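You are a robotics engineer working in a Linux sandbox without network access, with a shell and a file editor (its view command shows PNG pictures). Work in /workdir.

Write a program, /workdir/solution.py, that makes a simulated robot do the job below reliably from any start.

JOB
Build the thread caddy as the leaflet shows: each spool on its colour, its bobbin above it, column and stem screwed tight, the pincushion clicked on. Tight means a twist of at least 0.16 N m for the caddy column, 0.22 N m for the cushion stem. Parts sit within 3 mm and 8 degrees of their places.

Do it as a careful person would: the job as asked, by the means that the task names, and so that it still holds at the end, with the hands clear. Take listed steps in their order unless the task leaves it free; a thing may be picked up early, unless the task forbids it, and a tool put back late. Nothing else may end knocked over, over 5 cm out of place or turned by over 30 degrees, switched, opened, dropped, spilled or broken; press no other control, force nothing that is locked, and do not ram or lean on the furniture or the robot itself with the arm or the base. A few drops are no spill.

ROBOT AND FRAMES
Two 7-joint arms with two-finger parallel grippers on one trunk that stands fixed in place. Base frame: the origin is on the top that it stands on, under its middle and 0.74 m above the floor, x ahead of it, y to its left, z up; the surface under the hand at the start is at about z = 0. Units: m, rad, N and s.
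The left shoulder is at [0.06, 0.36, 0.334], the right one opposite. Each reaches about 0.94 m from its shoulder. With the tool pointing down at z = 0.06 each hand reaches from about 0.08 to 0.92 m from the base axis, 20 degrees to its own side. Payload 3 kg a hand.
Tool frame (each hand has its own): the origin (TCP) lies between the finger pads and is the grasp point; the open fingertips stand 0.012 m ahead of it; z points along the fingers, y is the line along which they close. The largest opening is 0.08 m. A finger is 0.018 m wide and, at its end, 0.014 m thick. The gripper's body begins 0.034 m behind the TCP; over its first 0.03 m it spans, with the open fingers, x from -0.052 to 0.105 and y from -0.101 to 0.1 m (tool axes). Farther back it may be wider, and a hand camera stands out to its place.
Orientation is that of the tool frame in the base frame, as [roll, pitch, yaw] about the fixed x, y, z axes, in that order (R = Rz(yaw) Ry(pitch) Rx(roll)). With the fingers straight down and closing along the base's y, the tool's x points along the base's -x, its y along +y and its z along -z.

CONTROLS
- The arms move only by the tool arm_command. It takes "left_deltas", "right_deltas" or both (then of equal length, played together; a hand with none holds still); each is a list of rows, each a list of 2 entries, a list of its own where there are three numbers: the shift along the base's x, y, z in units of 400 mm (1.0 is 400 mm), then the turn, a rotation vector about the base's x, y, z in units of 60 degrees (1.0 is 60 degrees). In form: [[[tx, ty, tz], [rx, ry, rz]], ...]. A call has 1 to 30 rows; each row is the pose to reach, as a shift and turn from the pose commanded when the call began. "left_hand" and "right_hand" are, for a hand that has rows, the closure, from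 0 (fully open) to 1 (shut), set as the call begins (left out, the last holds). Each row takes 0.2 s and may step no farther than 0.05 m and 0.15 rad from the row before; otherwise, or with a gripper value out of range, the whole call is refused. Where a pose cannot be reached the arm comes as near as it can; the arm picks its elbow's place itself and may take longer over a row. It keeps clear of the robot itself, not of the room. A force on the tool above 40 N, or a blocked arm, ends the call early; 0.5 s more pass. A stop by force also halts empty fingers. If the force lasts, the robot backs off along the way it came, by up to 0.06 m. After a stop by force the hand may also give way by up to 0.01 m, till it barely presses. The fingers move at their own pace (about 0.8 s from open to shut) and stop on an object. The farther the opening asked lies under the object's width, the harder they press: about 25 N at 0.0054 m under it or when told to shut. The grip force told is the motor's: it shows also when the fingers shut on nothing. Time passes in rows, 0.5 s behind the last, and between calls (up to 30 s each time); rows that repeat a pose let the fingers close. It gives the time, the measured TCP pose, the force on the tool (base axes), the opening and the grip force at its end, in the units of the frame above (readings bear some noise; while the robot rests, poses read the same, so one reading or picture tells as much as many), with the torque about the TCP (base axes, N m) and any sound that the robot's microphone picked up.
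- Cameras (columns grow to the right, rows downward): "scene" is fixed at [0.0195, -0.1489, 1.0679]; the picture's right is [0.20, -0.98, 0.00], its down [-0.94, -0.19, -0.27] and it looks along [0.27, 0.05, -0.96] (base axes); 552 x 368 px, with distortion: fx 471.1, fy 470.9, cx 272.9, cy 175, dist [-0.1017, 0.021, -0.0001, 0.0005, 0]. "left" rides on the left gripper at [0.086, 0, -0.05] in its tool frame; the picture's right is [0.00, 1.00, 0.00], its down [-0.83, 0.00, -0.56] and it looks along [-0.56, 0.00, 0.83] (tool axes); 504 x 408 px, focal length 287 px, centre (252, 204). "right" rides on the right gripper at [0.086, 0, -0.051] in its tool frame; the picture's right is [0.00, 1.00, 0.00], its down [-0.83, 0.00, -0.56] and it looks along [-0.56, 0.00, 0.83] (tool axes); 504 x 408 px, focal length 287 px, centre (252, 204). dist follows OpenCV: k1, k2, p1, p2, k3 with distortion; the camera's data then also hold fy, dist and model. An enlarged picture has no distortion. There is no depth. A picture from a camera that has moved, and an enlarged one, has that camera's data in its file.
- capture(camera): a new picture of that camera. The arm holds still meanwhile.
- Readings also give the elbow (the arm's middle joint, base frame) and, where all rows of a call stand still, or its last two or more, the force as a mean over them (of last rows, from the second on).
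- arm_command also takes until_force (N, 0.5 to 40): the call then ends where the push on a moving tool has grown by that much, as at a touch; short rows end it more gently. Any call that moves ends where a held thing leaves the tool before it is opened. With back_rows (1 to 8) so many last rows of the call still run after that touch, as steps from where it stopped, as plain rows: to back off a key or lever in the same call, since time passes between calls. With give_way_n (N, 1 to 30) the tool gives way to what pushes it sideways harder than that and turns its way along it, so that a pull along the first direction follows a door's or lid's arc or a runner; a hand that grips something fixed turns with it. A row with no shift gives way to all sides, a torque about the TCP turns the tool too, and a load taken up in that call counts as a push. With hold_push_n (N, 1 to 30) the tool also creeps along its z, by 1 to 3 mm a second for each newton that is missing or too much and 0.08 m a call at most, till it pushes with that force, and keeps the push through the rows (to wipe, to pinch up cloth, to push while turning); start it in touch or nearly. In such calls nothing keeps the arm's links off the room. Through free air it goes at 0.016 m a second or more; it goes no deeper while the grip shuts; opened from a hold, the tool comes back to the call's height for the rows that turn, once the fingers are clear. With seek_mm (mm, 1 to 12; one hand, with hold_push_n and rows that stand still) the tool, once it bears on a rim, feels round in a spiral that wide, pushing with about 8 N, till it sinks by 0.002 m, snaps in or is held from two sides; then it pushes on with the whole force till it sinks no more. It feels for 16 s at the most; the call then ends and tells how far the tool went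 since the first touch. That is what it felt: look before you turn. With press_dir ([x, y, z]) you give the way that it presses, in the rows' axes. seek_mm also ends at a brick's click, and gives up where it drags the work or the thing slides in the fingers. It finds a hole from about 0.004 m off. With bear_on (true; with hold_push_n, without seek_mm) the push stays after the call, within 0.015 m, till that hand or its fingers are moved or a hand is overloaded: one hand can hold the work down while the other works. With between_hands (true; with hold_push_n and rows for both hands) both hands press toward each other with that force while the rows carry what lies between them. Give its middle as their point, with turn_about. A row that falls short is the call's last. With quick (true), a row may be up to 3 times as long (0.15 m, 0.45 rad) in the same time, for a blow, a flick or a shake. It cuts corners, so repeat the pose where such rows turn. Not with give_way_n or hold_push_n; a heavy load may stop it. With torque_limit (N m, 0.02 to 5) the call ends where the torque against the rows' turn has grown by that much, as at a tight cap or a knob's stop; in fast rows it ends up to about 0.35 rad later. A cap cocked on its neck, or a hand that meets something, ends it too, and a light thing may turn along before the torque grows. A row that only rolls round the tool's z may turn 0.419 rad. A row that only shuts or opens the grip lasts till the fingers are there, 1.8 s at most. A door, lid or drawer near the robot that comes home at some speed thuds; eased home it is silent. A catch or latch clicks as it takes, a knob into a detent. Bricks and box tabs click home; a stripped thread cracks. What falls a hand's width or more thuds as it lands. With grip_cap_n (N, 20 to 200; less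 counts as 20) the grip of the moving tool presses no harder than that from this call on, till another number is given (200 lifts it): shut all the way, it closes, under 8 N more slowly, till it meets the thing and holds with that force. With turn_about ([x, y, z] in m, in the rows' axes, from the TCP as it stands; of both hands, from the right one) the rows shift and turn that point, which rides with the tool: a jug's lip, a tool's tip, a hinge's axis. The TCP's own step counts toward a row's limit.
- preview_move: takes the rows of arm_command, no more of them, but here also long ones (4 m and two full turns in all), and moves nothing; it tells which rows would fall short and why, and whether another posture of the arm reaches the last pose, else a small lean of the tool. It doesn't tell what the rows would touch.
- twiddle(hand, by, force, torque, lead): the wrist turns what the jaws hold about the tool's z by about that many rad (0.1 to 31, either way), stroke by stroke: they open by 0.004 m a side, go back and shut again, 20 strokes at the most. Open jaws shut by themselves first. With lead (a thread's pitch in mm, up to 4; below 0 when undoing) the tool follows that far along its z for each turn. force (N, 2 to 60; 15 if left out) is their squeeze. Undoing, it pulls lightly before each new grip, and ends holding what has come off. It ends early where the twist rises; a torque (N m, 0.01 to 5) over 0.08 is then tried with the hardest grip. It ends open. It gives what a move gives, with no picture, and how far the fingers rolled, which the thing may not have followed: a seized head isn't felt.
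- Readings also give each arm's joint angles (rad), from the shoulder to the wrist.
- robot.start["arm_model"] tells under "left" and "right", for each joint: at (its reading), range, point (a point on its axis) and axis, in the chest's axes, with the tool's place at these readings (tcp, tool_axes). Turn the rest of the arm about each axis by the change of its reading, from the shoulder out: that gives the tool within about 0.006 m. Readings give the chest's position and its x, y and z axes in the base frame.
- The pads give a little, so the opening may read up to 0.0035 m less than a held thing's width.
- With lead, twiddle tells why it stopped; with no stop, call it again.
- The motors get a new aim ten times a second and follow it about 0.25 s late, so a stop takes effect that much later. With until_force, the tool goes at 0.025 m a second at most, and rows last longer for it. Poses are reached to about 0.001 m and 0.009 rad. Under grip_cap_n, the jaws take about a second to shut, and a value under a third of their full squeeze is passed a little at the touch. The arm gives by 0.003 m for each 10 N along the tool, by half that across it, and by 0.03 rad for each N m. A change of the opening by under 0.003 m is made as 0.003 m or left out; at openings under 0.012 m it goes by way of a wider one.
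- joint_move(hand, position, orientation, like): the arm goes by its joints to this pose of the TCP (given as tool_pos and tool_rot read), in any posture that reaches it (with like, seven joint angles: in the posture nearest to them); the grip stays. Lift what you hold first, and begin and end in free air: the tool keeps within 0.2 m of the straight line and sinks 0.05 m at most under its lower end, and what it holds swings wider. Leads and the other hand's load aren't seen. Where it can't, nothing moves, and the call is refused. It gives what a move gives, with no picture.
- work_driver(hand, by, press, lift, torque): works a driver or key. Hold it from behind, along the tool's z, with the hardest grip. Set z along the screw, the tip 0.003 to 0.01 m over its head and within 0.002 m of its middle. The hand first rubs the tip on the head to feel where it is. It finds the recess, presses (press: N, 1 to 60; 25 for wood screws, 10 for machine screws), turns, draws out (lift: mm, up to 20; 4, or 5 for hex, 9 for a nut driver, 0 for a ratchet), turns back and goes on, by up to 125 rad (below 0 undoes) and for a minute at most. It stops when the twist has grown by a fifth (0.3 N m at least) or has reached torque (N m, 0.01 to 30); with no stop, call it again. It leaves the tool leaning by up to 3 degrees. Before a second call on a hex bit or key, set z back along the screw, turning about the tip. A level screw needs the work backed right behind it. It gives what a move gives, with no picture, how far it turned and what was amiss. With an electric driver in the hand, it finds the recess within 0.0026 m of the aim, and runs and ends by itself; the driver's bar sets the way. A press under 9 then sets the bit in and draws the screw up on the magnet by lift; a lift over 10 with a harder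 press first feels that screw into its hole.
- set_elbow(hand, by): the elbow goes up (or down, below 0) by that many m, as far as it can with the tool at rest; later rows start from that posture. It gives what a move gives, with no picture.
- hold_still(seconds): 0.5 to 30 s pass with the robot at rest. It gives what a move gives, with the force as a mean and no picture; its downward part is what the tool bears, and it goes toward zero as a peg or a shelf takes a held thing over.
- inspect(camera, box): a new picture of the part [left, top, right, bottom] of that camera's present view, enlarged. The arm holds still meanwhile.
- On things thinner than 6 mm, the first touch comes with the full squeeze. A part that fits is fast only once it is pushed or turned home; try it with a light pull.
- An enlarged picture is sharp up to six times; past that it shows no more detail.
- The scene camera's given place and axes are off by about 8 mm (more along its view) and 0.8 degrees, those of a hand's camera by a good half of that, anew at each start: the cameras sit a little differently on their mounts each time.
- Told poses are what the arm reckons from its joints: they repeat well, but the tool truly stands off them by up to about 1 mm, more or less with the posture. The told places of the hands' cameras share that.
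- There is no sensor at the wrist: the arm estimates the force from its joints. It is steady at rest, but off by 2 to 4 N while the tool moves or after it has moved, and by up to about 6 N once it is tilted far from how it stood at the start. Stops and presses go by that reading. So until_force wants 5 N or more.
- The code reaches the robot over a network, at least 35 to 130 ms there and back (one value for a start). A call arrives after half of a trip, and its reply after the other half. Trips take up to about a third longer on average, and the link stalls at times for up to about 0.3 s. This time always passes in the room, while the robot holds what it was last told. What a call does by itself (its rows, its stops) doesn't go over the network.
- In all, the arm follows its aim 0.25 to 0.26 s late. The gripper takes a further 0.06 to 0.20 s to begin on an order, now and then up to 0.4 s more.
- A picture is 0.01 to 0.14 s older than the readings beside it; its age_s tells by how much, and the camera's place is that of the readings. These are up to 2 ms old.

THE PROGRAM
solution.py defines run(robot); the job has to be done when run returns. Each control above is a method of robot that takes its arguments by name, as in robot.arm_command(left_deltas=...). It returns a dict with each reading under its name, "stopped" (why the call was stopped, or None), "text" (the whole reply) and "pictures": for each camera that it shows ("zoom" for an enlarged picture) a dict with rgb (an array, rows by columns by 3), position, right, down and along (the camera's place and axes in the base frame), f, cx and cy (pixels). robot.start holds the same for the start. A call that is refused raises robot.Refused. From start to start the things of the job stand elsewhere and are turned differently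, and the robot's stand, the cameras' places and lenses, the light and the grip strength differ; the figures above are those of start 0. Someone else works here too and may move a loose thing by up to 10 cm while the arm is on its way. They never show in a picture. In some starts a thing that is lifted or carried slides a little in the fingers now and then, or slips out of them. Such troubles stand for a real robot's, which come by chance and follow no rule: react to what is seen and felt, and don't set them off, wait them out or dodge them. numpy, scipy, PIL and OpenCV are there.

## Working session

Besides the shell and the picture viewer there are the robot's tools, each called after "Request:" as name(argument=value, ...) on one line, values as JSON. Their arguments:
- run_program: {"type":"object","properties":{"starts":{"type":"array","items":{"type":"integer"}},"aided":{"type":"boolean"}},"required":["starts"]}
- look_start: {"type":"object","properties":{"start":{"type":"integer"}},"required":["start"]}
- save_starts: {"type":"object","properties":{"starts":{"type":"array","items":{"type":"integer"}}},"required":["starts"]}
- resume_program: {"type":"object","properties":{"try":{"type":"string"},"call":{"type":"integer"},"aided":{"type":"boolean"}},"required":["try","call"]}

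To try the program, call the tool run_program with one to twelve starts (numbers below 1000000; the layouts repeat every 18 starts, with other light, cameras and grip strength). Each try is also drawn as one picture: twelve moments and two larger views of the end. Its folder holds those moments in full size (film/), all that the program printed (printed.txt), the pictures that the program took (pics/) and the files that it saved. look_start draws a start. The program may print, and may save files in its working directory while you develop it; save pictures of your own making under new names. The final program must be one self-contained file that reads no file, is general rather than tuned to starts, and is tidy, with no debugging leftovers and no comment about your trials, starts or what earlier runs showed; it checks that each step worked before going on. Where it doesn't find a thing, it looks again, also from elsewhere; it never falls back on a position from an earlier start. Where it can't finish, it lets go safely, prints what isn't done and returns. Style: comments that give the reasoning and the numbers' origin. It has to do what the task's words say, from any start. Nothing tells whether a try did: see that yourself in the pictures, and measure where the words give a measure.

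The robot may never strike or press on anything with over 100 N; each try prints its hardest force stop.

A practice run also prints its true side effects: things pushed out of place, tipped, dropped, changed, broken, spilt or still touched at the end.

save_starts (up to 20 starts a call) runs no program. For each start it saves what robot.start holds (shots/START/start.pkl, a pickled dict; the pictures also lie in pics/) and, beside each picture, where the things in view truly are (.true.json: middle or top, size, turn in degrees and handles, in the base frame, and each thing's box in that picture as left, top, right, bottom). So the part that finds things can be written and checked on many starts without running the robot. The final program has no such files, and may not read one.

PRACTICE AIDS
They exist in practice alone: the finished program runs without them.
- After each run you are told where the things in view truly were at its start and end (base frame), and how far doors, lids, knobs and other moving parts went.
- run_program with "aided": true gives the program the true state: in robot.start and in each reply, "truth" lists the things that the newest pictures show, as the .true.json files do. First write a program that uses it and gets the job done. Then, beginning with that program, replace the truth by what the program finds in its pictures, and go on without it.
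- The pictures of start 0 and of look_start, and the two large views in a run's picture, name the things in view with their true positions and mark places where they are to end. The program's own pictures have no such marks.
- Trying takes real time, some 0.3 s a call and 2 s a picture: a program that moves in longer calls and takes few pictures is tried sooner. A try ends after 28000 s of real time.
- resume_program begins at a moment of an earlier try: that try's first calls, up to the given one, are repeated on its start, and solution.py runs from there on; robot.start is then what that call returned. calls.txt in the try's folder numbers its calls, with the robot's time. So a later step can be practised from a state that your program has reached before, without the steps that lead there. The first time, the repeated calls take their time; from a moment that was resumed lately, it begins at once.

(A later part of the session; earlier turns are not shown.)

```bash
cd /workdir/src; cat 40_chain.py 70_plan.py
```

```text
# ---------------------------------------------------------------- the arms' shape and reach

def angle_about(axis, a, b):
    return np.arctan2(dot(np.cross(a, b), axis), dot(a, b) - dot(a, axis) * dot(b, axis))


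def two_turns(k1, k2, a, b, branch):
    """Angles for which spin(k1) spin(k2) a = b (Paden and Kahan's second problem)."""
    c, n = k1 @ k2, np.cross(k1, k2)
    u = (dot(b, k1) - c * dot(a, k2)) / (1 - c * c)
    v = (dot(a, k2) - c * dot(b, k1)) / (1 - c * c)
    w = branch * np.sqrt((dot(a, a) - u * u - v * v - 2 * u * v * c) / (n @ n))
    between = u[..., None] * k1 + v[..., None] * k2 + w[..., None] * n
    return angle_about(k1, between, b), angle_about(k2, a, between)


class Chain:
    """An arm's kinematics, from the joint axes that robot.start tells."""

    def __init__(self, start, hand):
        model, chest = start["arm_model"][hand], np.array(start["chest position"])
        self.at = np.array(model["at"])
        self.low, self.high = np.array(model["range"]).T
        self.points, self.axes = np.array(model["point"]) + chest, unit(np.array(model["axis"]))
        self.tool = Pose(model["tcp"] + chest, Rotation.from_matrix(np.array(model["tool_axes"]).T).as_matrix())
        self.shoulder = self.points[1]
        self.inward = -np.sign(self.shoulder[1])  # the arms are mirror images of each other

    def forward(self, q):
        """TCP, tool axes and joint points for one posture or many."""
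        R, t, joints = np.eye(3), np.zeros(q.shape[:-1] + (3,)), []
        for i in range(7):
            joints.append(apply(R, self.points[i]) + t)
            R = R @ spin(self.axes[i], q[..., i] - self.at[i])
            t = joints[-1] - apply(R, self.points[i])
        return apply(R, self.tool.p) + t, R @ self.tool.R, np.stack(joints, -2)

    def pose(self, q):
        return Pose(*self.forward(q)[:2])

    def postures(self, pose):
        """All postures for a tool pose. Once the last joint is chosen, the wrist's
        place fixes the elbow angle and the other joints follow in closed form."""
        last, wrist_branch, shoulder_branch = (
            g.ravel() for g in np.meshgrid(np.linspace(self.low[6], self.high[6], 200), [1, -1], [1, -1]))
        S, E, W, F = self.points[[1, 3, 5, 6]]
        k = self.axes
        R7 = pose.R @ self.tool.R.T
        R6 = R7 @ spin(k[6], self.at[6] - last)
        wrist = pose.p + R7 @ (F - self.tool.p) + apply(R6, W - F)
        a, b = S - E, W - E
        bend = angle_about(k[3], a, b)
        with np.errstate(invalid="ignore"):
            d4 = np.sign(bend) * np.arccos((a @ a + b @ b - norm(wrist - S) ** 2) / (2 * norm(a) * norm(b))) - bend
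            R4 = spin(k[3], d4)
            d5, d6 = two_turns(k[4], k[5], apply(flip(R6), S - wrist), apply(flip(R4), a) - b, wrist_branch)
            R3 = R6 @ flip(R4 @ spin(k[4], d5) @ spin(k[5], d6))
            d1, d2 = two_turns(k[0], k[1], k[2], apply(R3, k[2]), shoulder_branch)
            d3 = angle_about(k[2], k[3], apply(flip(spin(k[0], d1) @ spin(k[1], d2)) @ R3, k[3]))
        middle = (self.low + self.high) / 2
        q = middle + wrap(np.c_[d1, d2, d3, d4, d5, d6, last - self.at[6]] + self.at - middle)
        return q[self.slack(q) > 0.06]

    def slack(self, q):
        return np.minimum(q - self.low, self.high - q).min(-1)

    def strain(self, q):
        """0 for a relaxed posture: elbow up, wrist not rolled over, joints off their stops."""
        near_stop = np.clip(0.3 - np.minimum(q - self.low, self.high - q), 0, None)
        return 0.5 * q[..., 2] ** 2 + 0.2 * q[..., 4] ** 2 + 40 * (near_stop ** 2).sum(-1)

    def follow(self, q, pose):
        """The posture for the pose that is nearest to q; None if the arm would have to swing round."""
        postures = self.postures(pose)
        apart = norm(postures - q)
        return postures[apart.argmin()] if len(postures) and apart.min() < 1.2 else None

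    def balls(self, q):
        """The links as balls (x, y, z, radius): the first seven are shoulder and upper
        arm, then come elbow, forearm and wrist. The joints' housings stand out sideways."""
        _, R, joints = self.forward(q)
        S, knuckle, E, W, F = joints[[1, 2, 3, 5, 6]]
        across, turned = [], np.eye(3)
        for axis, angle in zip(self.axes, q - self.at):
            across.append(turned @ axis)
            turned = turned @ spin(axis, angle)
        limbs = ((S - 0.072 * across[1], S + 0.072 * across[1], 0.058, 3),
                 (0.75 * S + 0.25 * knuckle, knuckle, 0.06, 4),
                 (E - 0.055 * across[3], E + 0.055 * across[3], 0.058, 2),
                 (E, W + 0.078 * self.inward * across[5], 0.053, 7),
                 (0.5 * (E + W), W, 0.05, 4),
                 (F - 0.107 * R[:, 2], F, 0.048, 3))
        return np.array([(*(a + (b - a) * k / (n - 1)), r) for a, b, r, n in limbs for k in range(n)])


# The hand in tool axes, measured in side views: palm, the box on its back,
# the slanted camera in two steps, its bar and the wrist's flange with its handle.
HAND_BOXES = np.array([[(-0.020, -0.101, -0.105), (0.020, 0.101, -0.034)],
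                       [(-0.052, -0.016, -0.085), (-0.020, 0.016, -0.045)],
                       [(0.072, -0.020, -0.085), (0.108, 0.020, -0.058)],
                       [(0.072, -0.020, -0.058), (0.099, 0.020, -0.050)],
                       [(0.020, -0.008, -0.100), (0.080, 0.008, -0.064)],
                       [(-0.045, -0.105, -0.160), (0.045, 0.105, -0.100)]])
AMPLE = 0.04  # more room than this makes no difference


def hand_boxes(gap):
    return np.vstack([HAND_BOXES, finger_boxes(gap)])


def lowest(tool, boxes):
    return (tool.p[2] + np.where(CORNERS, boxes[:, 1:], boxes[:, :1]) @ tool.R[2]).min()


def clearance(tool, boxes, balls, floor=-1.0):
    """Least distance, up to AMPLE, from boxes in tool axes to the balls and the floor."""
    bottom = lowest(tool, boxes)
    balls = balls[balls[:, 2] + balls[:, 3] > bottom - AMPLE]
    centres = np.ascontiguousarray(tool.local(balls[:, :3]).T, np.float32)
    middle, half = boxes.mean(1).astype(np.float32), ((boxes[:, 1] - boxes[:, 0]) / 2).astype(np.float32)
    outside = np.maximum(np.abs(centres - middle[..., None]) - half[..., None], 0)
    distance = np.sqrt(np.einsum("bin,bin->bn", outside, outside).min(0)) - balls[:, 3]
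    return min(bottom - floor, distance.min(initial=AMPLE))


def gap_between(a, b):
    """Least distance, up to AMPLE, between two sets of balls."""
    b = b[b[:, 2] + b[:, 3] > (a[:, 2] - a[:, 3]).min() - AMPLE]
    return (cdist(a[:, :3], b[:, :3]) - a[:, 3:] - b[:, 3]).min(initial=AMPLE)


def as_balls(points, radius=0.0):
    return np.c_[points, np.full(len(points), radius)]


# ---------------------------------------------------------------- choosing grips

HEADINGS = np.radians(np.arange(0, 360, 10))
# Tilts of the fingers against the vertical. At the last ones the camera or the hand's back just clears the table.
TILTS = (0, -0.25, 0.25, -0.5, 0.5, -0.7, 0.7, -0.92, 0.92, -1.06, 1.06, 0.56, 0.6, -0.86, -0.96)
STEEPEST = 1.15  # tilted any farther, the hand's body would lie on the table
# Costs: 1 stands for 8 mm of room beside the hand. A transfer under EASY is taken
# as it is, or under RIGHTING if the hand has to tilt by a right angle to stand the part up.
# An approach over WORST is worth its risk only if there is no other, and then up to LAST_RESORT.
EASY, RIGHTING, WORST, LAST_RESORT = 4.0, 5.5, 6.0, 10.0
ROOMY = 0.07  # free space round a spot in which a leaning hand can work
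LOOK_RISE = 0.025  # from this far over its pin a held spool no longer hides the pin's tip
# N m that the wrist has to feel: a quarter more than the task asks, for its estimate is rough.
SCREWS = {"column": 0.20, "stem": 0.28}
FASTENED = (*SCREWS, "cushion")
# The TCP's height on a part, and its width there. The pads reach from 12 mm ahead of
# the TCP to 7 mm behind it. The tier is taken by a peg: the palm does not fit between them.
GRIPS = {"spool": (0.045, 0.029), "bobbin": (0.015, 0.0205), "column": (0.091, 0.031),
         "stem": (0.078, 0.048), "cushion": (0.017, 0.049), "tier": (0.071, 0.005)}


def thickness(part, hold):
    """How far it keeps the pads apart, held by its two ends or else by its sides."""
    return part.length if abs(hold.axis[1]) > 0.7 else GRIPS[part.kind][1]


def opening(part, hold):
    """Open jaws stand this far apart for it: 5 mm of play a side."""
    return thickness(part, hold) + 0.010


@dataclass
class Approach:
    """A way straight down to a tool pose, from a posture above it."""
    arm: Arm
    tool: Pose
    hold: Pose  # the part in tool axes
    above: np.ndarray
    cost: float
    drop: float = 0.0  # how far over its seat the part is let go


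@dataclass
class Transfer:
    """One arm takes a part and puts it on a spot of the table, or else where it belongs."""
    part: Part
    take: Approach
    put: Approach
    spot: Pose = None

    @property
    def cost(self):
        return self.take.cost + self.put.cost


@contextmanager
def supposing(poses):
    """For planning: as if these parts stood at these poses, or (None) were gone."""
    real = {part: part.pose for part in poses}
    for part, pose in poses.items():
        part.pose = pose
    try:
        yield
    finally:
        for part, pose in real.items():
            part.pose = pose


def tops(balls):
    """Only the highest of the balls that stand over each square millimetre."""
    balls = balls[np.argsort(-balls[:, 2])]
    return balls[np.unique(np.round(balls[:, :2] / MM) @ [1, 1e4], return_index=True)[1]]


def room_above(tool, boxes, balls):
    """The least clearance on the way straight down to a tool pose whose y is level. A ball
    that lies beyond a box in a level or downward direction does so all the way up."""
    down = np.arctan2(-tool.R[2, 0], -tool.R[2, 2])
    angles = np.clip(np.pi / 4 * (np.round(down / (np.pi / 4)) + np.arange(-3, 4)), down - np.pi / 2, down + np.pi / 2)
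    directions = np.c_[np.sin(angles), np.cos(angles)]
    ends = dot(np.where(directions > 0, boxes[:, 1:, ::2], boxes[:, :1, ::2]), directions)
    centres = tool.local(balls[:, :3]).T
    beyond = ((directions @ centres[::2])[None] - ends[..., None]).max(1)
    beside = np.maximum(boxes[:, 0, 1:2] - centres[1], centres[1] - boxes[:, 1, 1:2])
    distance = np.sqrt((np.maximum(beyond, 0) ** 2 + np.maximum(beside, 0) ** 2).min(0)) - balls[:, 3]
    return distance.min(initial=AMPLE)


def best_approach(arm, part, options, watched, watch_from, limit):
    """The cheapest of the options (tool pose, hold) to come down to with open jaws, or
    None. Costs are for little room, a tilted hand, a strained arm, likeness to a try that
    failed, and watched points that the camera can't see when it is watch_from higher."""
    scene, chain, boxes = arm.scene, arm.chain, hand_boxes(opening(part, options[0][1]))
    if lowest(options[0][0], HAND_BOXES) < scene.floor(watched.mean(0)) + 3 * MM:
        return None
    space, others = Space(arm, but=part), scene.near(watched[0], part)
    near = space.things[norm((space.things[:, :3] - watched[0])[:, :2]) < 0.25]
    near = tops(near[near[:, 2] + near[:, 3] > lowest(options[0][0], boxes) - 2 * MM])
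    rated = []
    for tool, hold in options:
        pitch = np.pi - tool.lean
        cost = 1.25 * pitch ** 2 + 0.25 * (pitch > 0.1) + arm.misgiving(tool)
        if cost < limit and (room := room_above(tool, boxes, near)) > 2 * MM:
            rated.append((cost + 0.008 / room, tool, hold))
    best = None
    for cost, tool, hold in sorted(rated, key=lambda r: r[0]):
        postures = chain.postures(tool) if cost < limit else np.zeros((0, 7))
        postures = postures[np.argsort(chain.strain(postures))[:32:8]]
        postures = postures[cost + chain.strain(postures) < limit]
        if not len(postures) or clearance(tool, HAND_BOXES, space.robot) < HAND_KEEPS:
            continue
        eye = tool(CAMERA) + watch_from * Z
        cost += 2 * np.any([o.hides(watched, eye, o.pose, MM) for o in others] or [False], 0).mean()
        loaded = np.vstack([boxes, load_box(part, hold)])
        starts = (tool.shifted(rise * Z) for rise in np.arange(watch_from, 0.3, 0.01) if cost < limit)
        start = next((s for s in starts if clearance(s, loaded, near, scene.safe_level) > 0.018), None)
        for q in postures if start else ():
            room = space.room(q, HAND_BOXES)
            if np.all(room > (2 * MM, 0)) and (above := chain.follow(q, start)) is not None:
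                robot = min(room[1], space.room(above, HAND_BOXES)[1])
                total = cost + max(chain.strain(q), chain.strain(above)) + 40 * (AMPLE - HAND_KEEPS - robot)
                if robot > 0 and total < limit and space.room(above, loaded)[0] > 2 * MM:
                    best, limit = Approach(arm, tool, hold, above, total), total
                    break
    return best


def grips(part, tilt):
    """Sets of options (tool pose, hold) that close square to the part's axis, each with
    a cost. Within a set the part sits alike in the fingers."""
    def options(pose, attitudes, height, tips, back=0.0):
        """The TCP is at this height on the part, short of its axis by `back`; the fingertips keep off the floor."""
        tools = [Pose(pose(height * Z) - back * np.sign(pitch) * toward(heading), hand_axes(heading, pitch))
                 for heading, pitch in attitudes if abs(pitch) < STEEPEST]
        tools = [t.shifted(max(0, floor + tips - lowest(t, finger_boxes(0))) * Z) for t in tools]
        return [(tool, tool.inverse() * pose) for tool in tools]

    def sets(pose):
        headings, height = (bearing(pose.axis), bearing(-pose.axis)), GRIPS[part.kind][0]
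        attitudes = [(heading, tilt) for heading in HEADINGS] if pose.lean < 0.1 else list(
            zip(headings, (tilt - pose.lean, tilt + pose.lean)))
        if pose.lies:
            # By its head it can be stood up; by its middle or foot it can at least be laid elsewhere.
            places = [min(height, part.length), part.length / 2] + [4 * MM] * (part.kind in SCREWS)
            for heading, place, (cost, tips) in itertools.product(headings, places, ((0, 3), (0.8, 7.5), (2, 11.5))):
                if tips * MM < part.radius:
                    yield cost, options(pose, [(heading, tilt)], place, tips * MM)
                    # A spool or bobbin that has rolled up against something still has its ends free.
                    if part.colour and place == part.length / 2 and abs(pose.axis[2]) < 0.1:
                        yield cost + 2, options(pose, [(heading + np.pi / 2, tilt)], place, tips * MM)
        elif part.kind == "tier":
            for at, attitude in itertools.product(UPPER.values(), attitudes[::3]):
                on_peg = options(pose * Pose(at_height(at, 0)), [attitude], height, 0)
                yield 0, [(tool, tool.inverse() * pose) for tool, _ in on_peg]
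        elif part.kind == "bobbin":
            # The pads' edge crosses its axis 3 mm over its underside, or at most 8 mm: the hand stays
            # higher to clear a rim or spools, or a tilted one stops short to keep off a pedestal.
            corner = 0.012 * abs(np.sin(tilt)) - 0.009 * np.cos(tilt)
            for cost, tips, short in ((0, 3, 0), (0.5, 3, 3), (0.8, 5.5, 0), (1.5, 3, 5), (1.8, 5.5, 2.5), (2, 7.5, 0)):
                if abs(tilt) > 0.4 or not short:
                    back = corner + short * MM / np.tan(max(abs(tilt), 0.4))
                    yield cost, options(pose, attitudes, 0, tips * MM, max(back, 0))
        else:
            yield 0, options(pose, attitudes, height, 3 * MM)

    skin, poses = part.pose(part.skin), [part.pose]
    floor = skin[:, 2].min()
    if part.colour:  # spools and bobbins are alike at both ends
        poses.append(part.pose * Pose(part.length * Z, spin(X, np.pi)))
    return [(cost, found) for pose in poses for cost, found in sets(pose)
            if found and clearance(found[0][0], HAND_BOXES, as_balls(skin)) > MM]


def ways_to_take(arms, part, tilts=TILTS, limit=WORST):
    """The best approach of each arm for each way of holding the part, the cheapest first."""
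    ways, watched = [], part.pose(circle(part.radius, part.face, 8))
    for arm, tilt in itertools.product(arms, tilts):
        for cost, options in grips(part, tilt):
            if way := best_approach(arm, part, options, watched, 0.05, limit - cost):
                ways.append(replace(way, cost=way.cost + cost))
    return sorted(ways, key=lambda way: way.cost)


def way_to_put(arm, part, hold, spot=None, limit=WORST):
    """The best approach that brings the part, held like this, home or else to a spot."""
    home, pin = (part.home, part.pin) if spot is None else (spot, 0.02)
    turns = [0] if part.keyed and spot is None else HEADINGS
    if home.lies:  # the turn about the part's axis that brings the hand on top
        turns = [bearing(-home.R[2]) - bearing(hold.R[2])]
    # Where the palm would meet the stem's cap, a spool is let go short of its seat and slides
    # the rest. So is a bobbin, if the fingertips reach past it or the hand would meet the table.
    best, drops = None, (0, 0.009, 0.018) if part.kind == "spool" and spot is None else (0,)
    if part.kind == "bobbin" and not home.lies:
        least = np.clip(2 * MM - lowest(hold.inverse(), finger_boxes(0)), 0, 0.011)
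        drops = (least, 0.02) if spot else (least,)
    for drop in drops:
        options = [(home * Pose(drop * Z, spin(Z, a)) * hold.inverse(), hold) for a in turns]
        tool, bottom = options[0][0], home(part.skin)[:, 2].min()
        if np.pi - tool.lean < STEEPEST and lowest(tool, finger_boxes(0)) > bottom + MM:
            watched = home(circle(4 * MM, pin, 6))
            if way := best_approach(arm, part, options, watched, pin + LOOK_RISE - drop, limit - 100 * drop):
                best = replace(way, cost=way.cost + 100 * drop, drop=drop)
                limit = best.cost
    return best


def in_line(hold):
    """Whether the wrist's roll would turn the held part about its own axis."""
    return hold.axis[2] < -np.cos(0.03) and norm(hold.p[:2]) < 1.8 * MM


def best_transfer(part, takes, spot=None, limit=2 * WORST):
    best = None
    for take in takes:
        if put := take.cost < limit and way_to_put(take.arm, part, take.hold, spot, min(WORST, limit - take.cost)):
            best = Transfer(part, take, put, spot)
            limit = best.cost
    return best


def free_spots(arms, part, spare=0.025):
    """Places to set a part down, in a tray or on the open table ahead of the base
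    and to its right, with this much room all round; those that both arms reach well first."""
    scene = arms[0].scene
    grid = np.array([(x, y, 0) for x in np.arange(-2, 3) * 0.045 for y in np.arange(-2, 3) * 0.045])
    areas = [tray.pose for tray in scene.trays] + [scene.base.pose * Pose((0.2, y, 0)) for y in (0, -0.225)]
    points = np.vstack([area(grid) for area in areas])
    balls = np.vstack([scene.balls(part), Space(arms[0]).robot])
    balls = balls[balls[:, 2] - balls[:, 3] < 0.25]

    def awkward(point):
        room = (norm((balls[:, :3] - point)[:, :2]) - balls[:, 3]).min() - part.radius
        reach = max(abs(norm((point - arm.chain.shoulder)[:2]) - 0.52) for arm in arms)
        return reach + 0.003 / room if room > spare else np.inf

    return [Pose(at_height(p, scene.floor(p))) for p in sorted(points, key=awkward) if awkward(p) < np.inf]


def beds(arms, part):
    """Poses in which a part can be laid down in the open, with room for a leaning hand to stand it up."""
    rests = fallen(part)
    rests += [rest * Pose(part.length * Z, spin(X, np.pi)) for rest in rests if part.colour]
    return [resting(part, rest.shifted(spot.p), spot.p[2])
            for spot in free_spots(arms, part, ROOMY)[:3] for rest in rests[::4]]


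def plan(arms, part):
    """The next transfer toward fitting the part. Mostly a nearly upright hand can take it straight to its place."""
    return (best_transfer(part, ways_to_take(arms, part, TILTS[:3]), limit=2.0)
            or hard_transfer(arms, part, WORST) or hard_transfer(arms, part, LAST_RESORT))


def hard_transfer(arms, part, limit):
    """To its place if any grip makes that easy, else by way of a better spot,
    else a neighbour that is in the way goes aside first."""
    takes = ways_to_take(arms, part, TILTS, limit)
    best = best_transfer(part, takes)
    cost = best.cost if best else np.inf
    if cost < (RIGHTING if part.pose.lies else EASY):
        return best
    first = righting(arms, part, takes) if part.pose.lies else relay(arms, part, takes, cost - 1)
    return first or clearing(arms, part, takes[0].cost - 1.5 if takes else limit) or best


def relay(arms, part, takes, limit):
    """A transfer to a spot from which the part gets home, if both together cost less than the limit."""
    for spot in free_spots(arms, part)[:6]:
        if first := best_transfer(part, takes, spot, limit - 1):
            with supposing({part: spot}):
                if best_transfer(part, ways_to_take(arms, part, TILTS[:5]), limit=min(WORST, limit - first.cost)):
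                    return first
    return None


def righting(arms, part, takes):
    """A transfer that stands a fallen part up, or else lays it where that can be done."""
    def stand_up(ways, limit):
        return next(filter(None, (best_transfer(part, ways, spot, limit) for spot in spots)), None)

    spots = (free_spots(arms, part, ROOMY) or free_spots(arms, part))[:3]
    if transfer := stand_up(takes, RIGHTING):
        return transfer
    for bed in beds(arms, part):
        if transfer := best_transfer(part, takes, bed):
            with supposing({part: bed}):
                if stand_up(ways_to_take(arms, part, TILTS[4:8]), RIGHTING - 0.5):
                    return transfer
    return stand_up(takes, 2 * WORST)


def clearing(arms, part, limit):
    """A transfer that takes a loose neighbour out of the way of an approach cheaper than the limit."""
    loose = [p for p in arms[0].scene.near(part.pose.p, part) if not p.fitted]
    with supposing(dict.fromkeys(loose)):
        takes = ways_to_take(arms, part)
    if not takes or takes[0].cost >= limit:
        return None
    boxes = hand_boxes(opening(part, takes[0].hold))
    room = {p: room_above(takes[0].tool, boxes, as_balls(p.pose(p.skin))) for p in loose}
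    for neighbour in sorted((p for p in loose if room[p] < 0.008), key=room.get):
        ways = ways_to_take(arms, neighbour)
        for spot in [s for s in free_spots(arms, neighbour) if norm(s.p - part.pose.p) > 0.16][:4]:
            if transfer := best_transfer(neighbour, ways, spot):
                return transfer
    return None


def viewpoint(arm, points, distance, headings, others=()):
    """An easy posture in which the camera is aimed at the points from this far, past the others; or None."""
    space, options = Space(arm), []
    for heading, pitch in itertools.product(headings, (0, -0.25, 0.25, -0.5)):
        axes = hand_axes(heading, pitch)
        tool = Pose(points.mean(0) - axes @ (CAMERA + distance * CAMERA_AXIS), axes)
        postures = arm.chain.postures(tool)
        if len(postures) and not any(o.hides(points, tool(CAMERA), o.pose, MM).any() for o in others):
            q = postures[arm.chain.strain(postures).argmin()]
            if tool.p[0] > arm.chain.shoulder[0] and space.room(q, arm.boxes(), arm.scene.safe_level).min() > 0.02:
                options.append((arm.chain.strain(q) + abs(pitch) + arm.misgiving(tool), q))
    cost, q = min(options, key=lambda o: o[0], default=(np.inf, None))
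    return q if cost < 2 else None
```

```bash
cd /workdir/dev; cat mk.sh; ./mk.sh; cd ..; wc -l solution.py; awk 'length>120' solution.py | wc -l; grep -n "pickle\|open(\|log(\|trace\|/workdir" solution.py; python3 -c "import solution; print('ok')"; rm -rf __pycache__; md5sum solution.py; cp -r src tmp/src_run38
```

```text
#!/bin/bash
cat /workdir/src/[0-8]*.py "$@" > /workdir/solution.py
2119 solution.py
0
363:        self.log = cv2.GaussianBlur(np.log(self.rgb.astype(np.float32) + 25), (0, 0), 1.0)
896:    def in_the_open(self, point):
ok
147bc5ca87f425a14848ee92cfb3b4b6  solution.py
```

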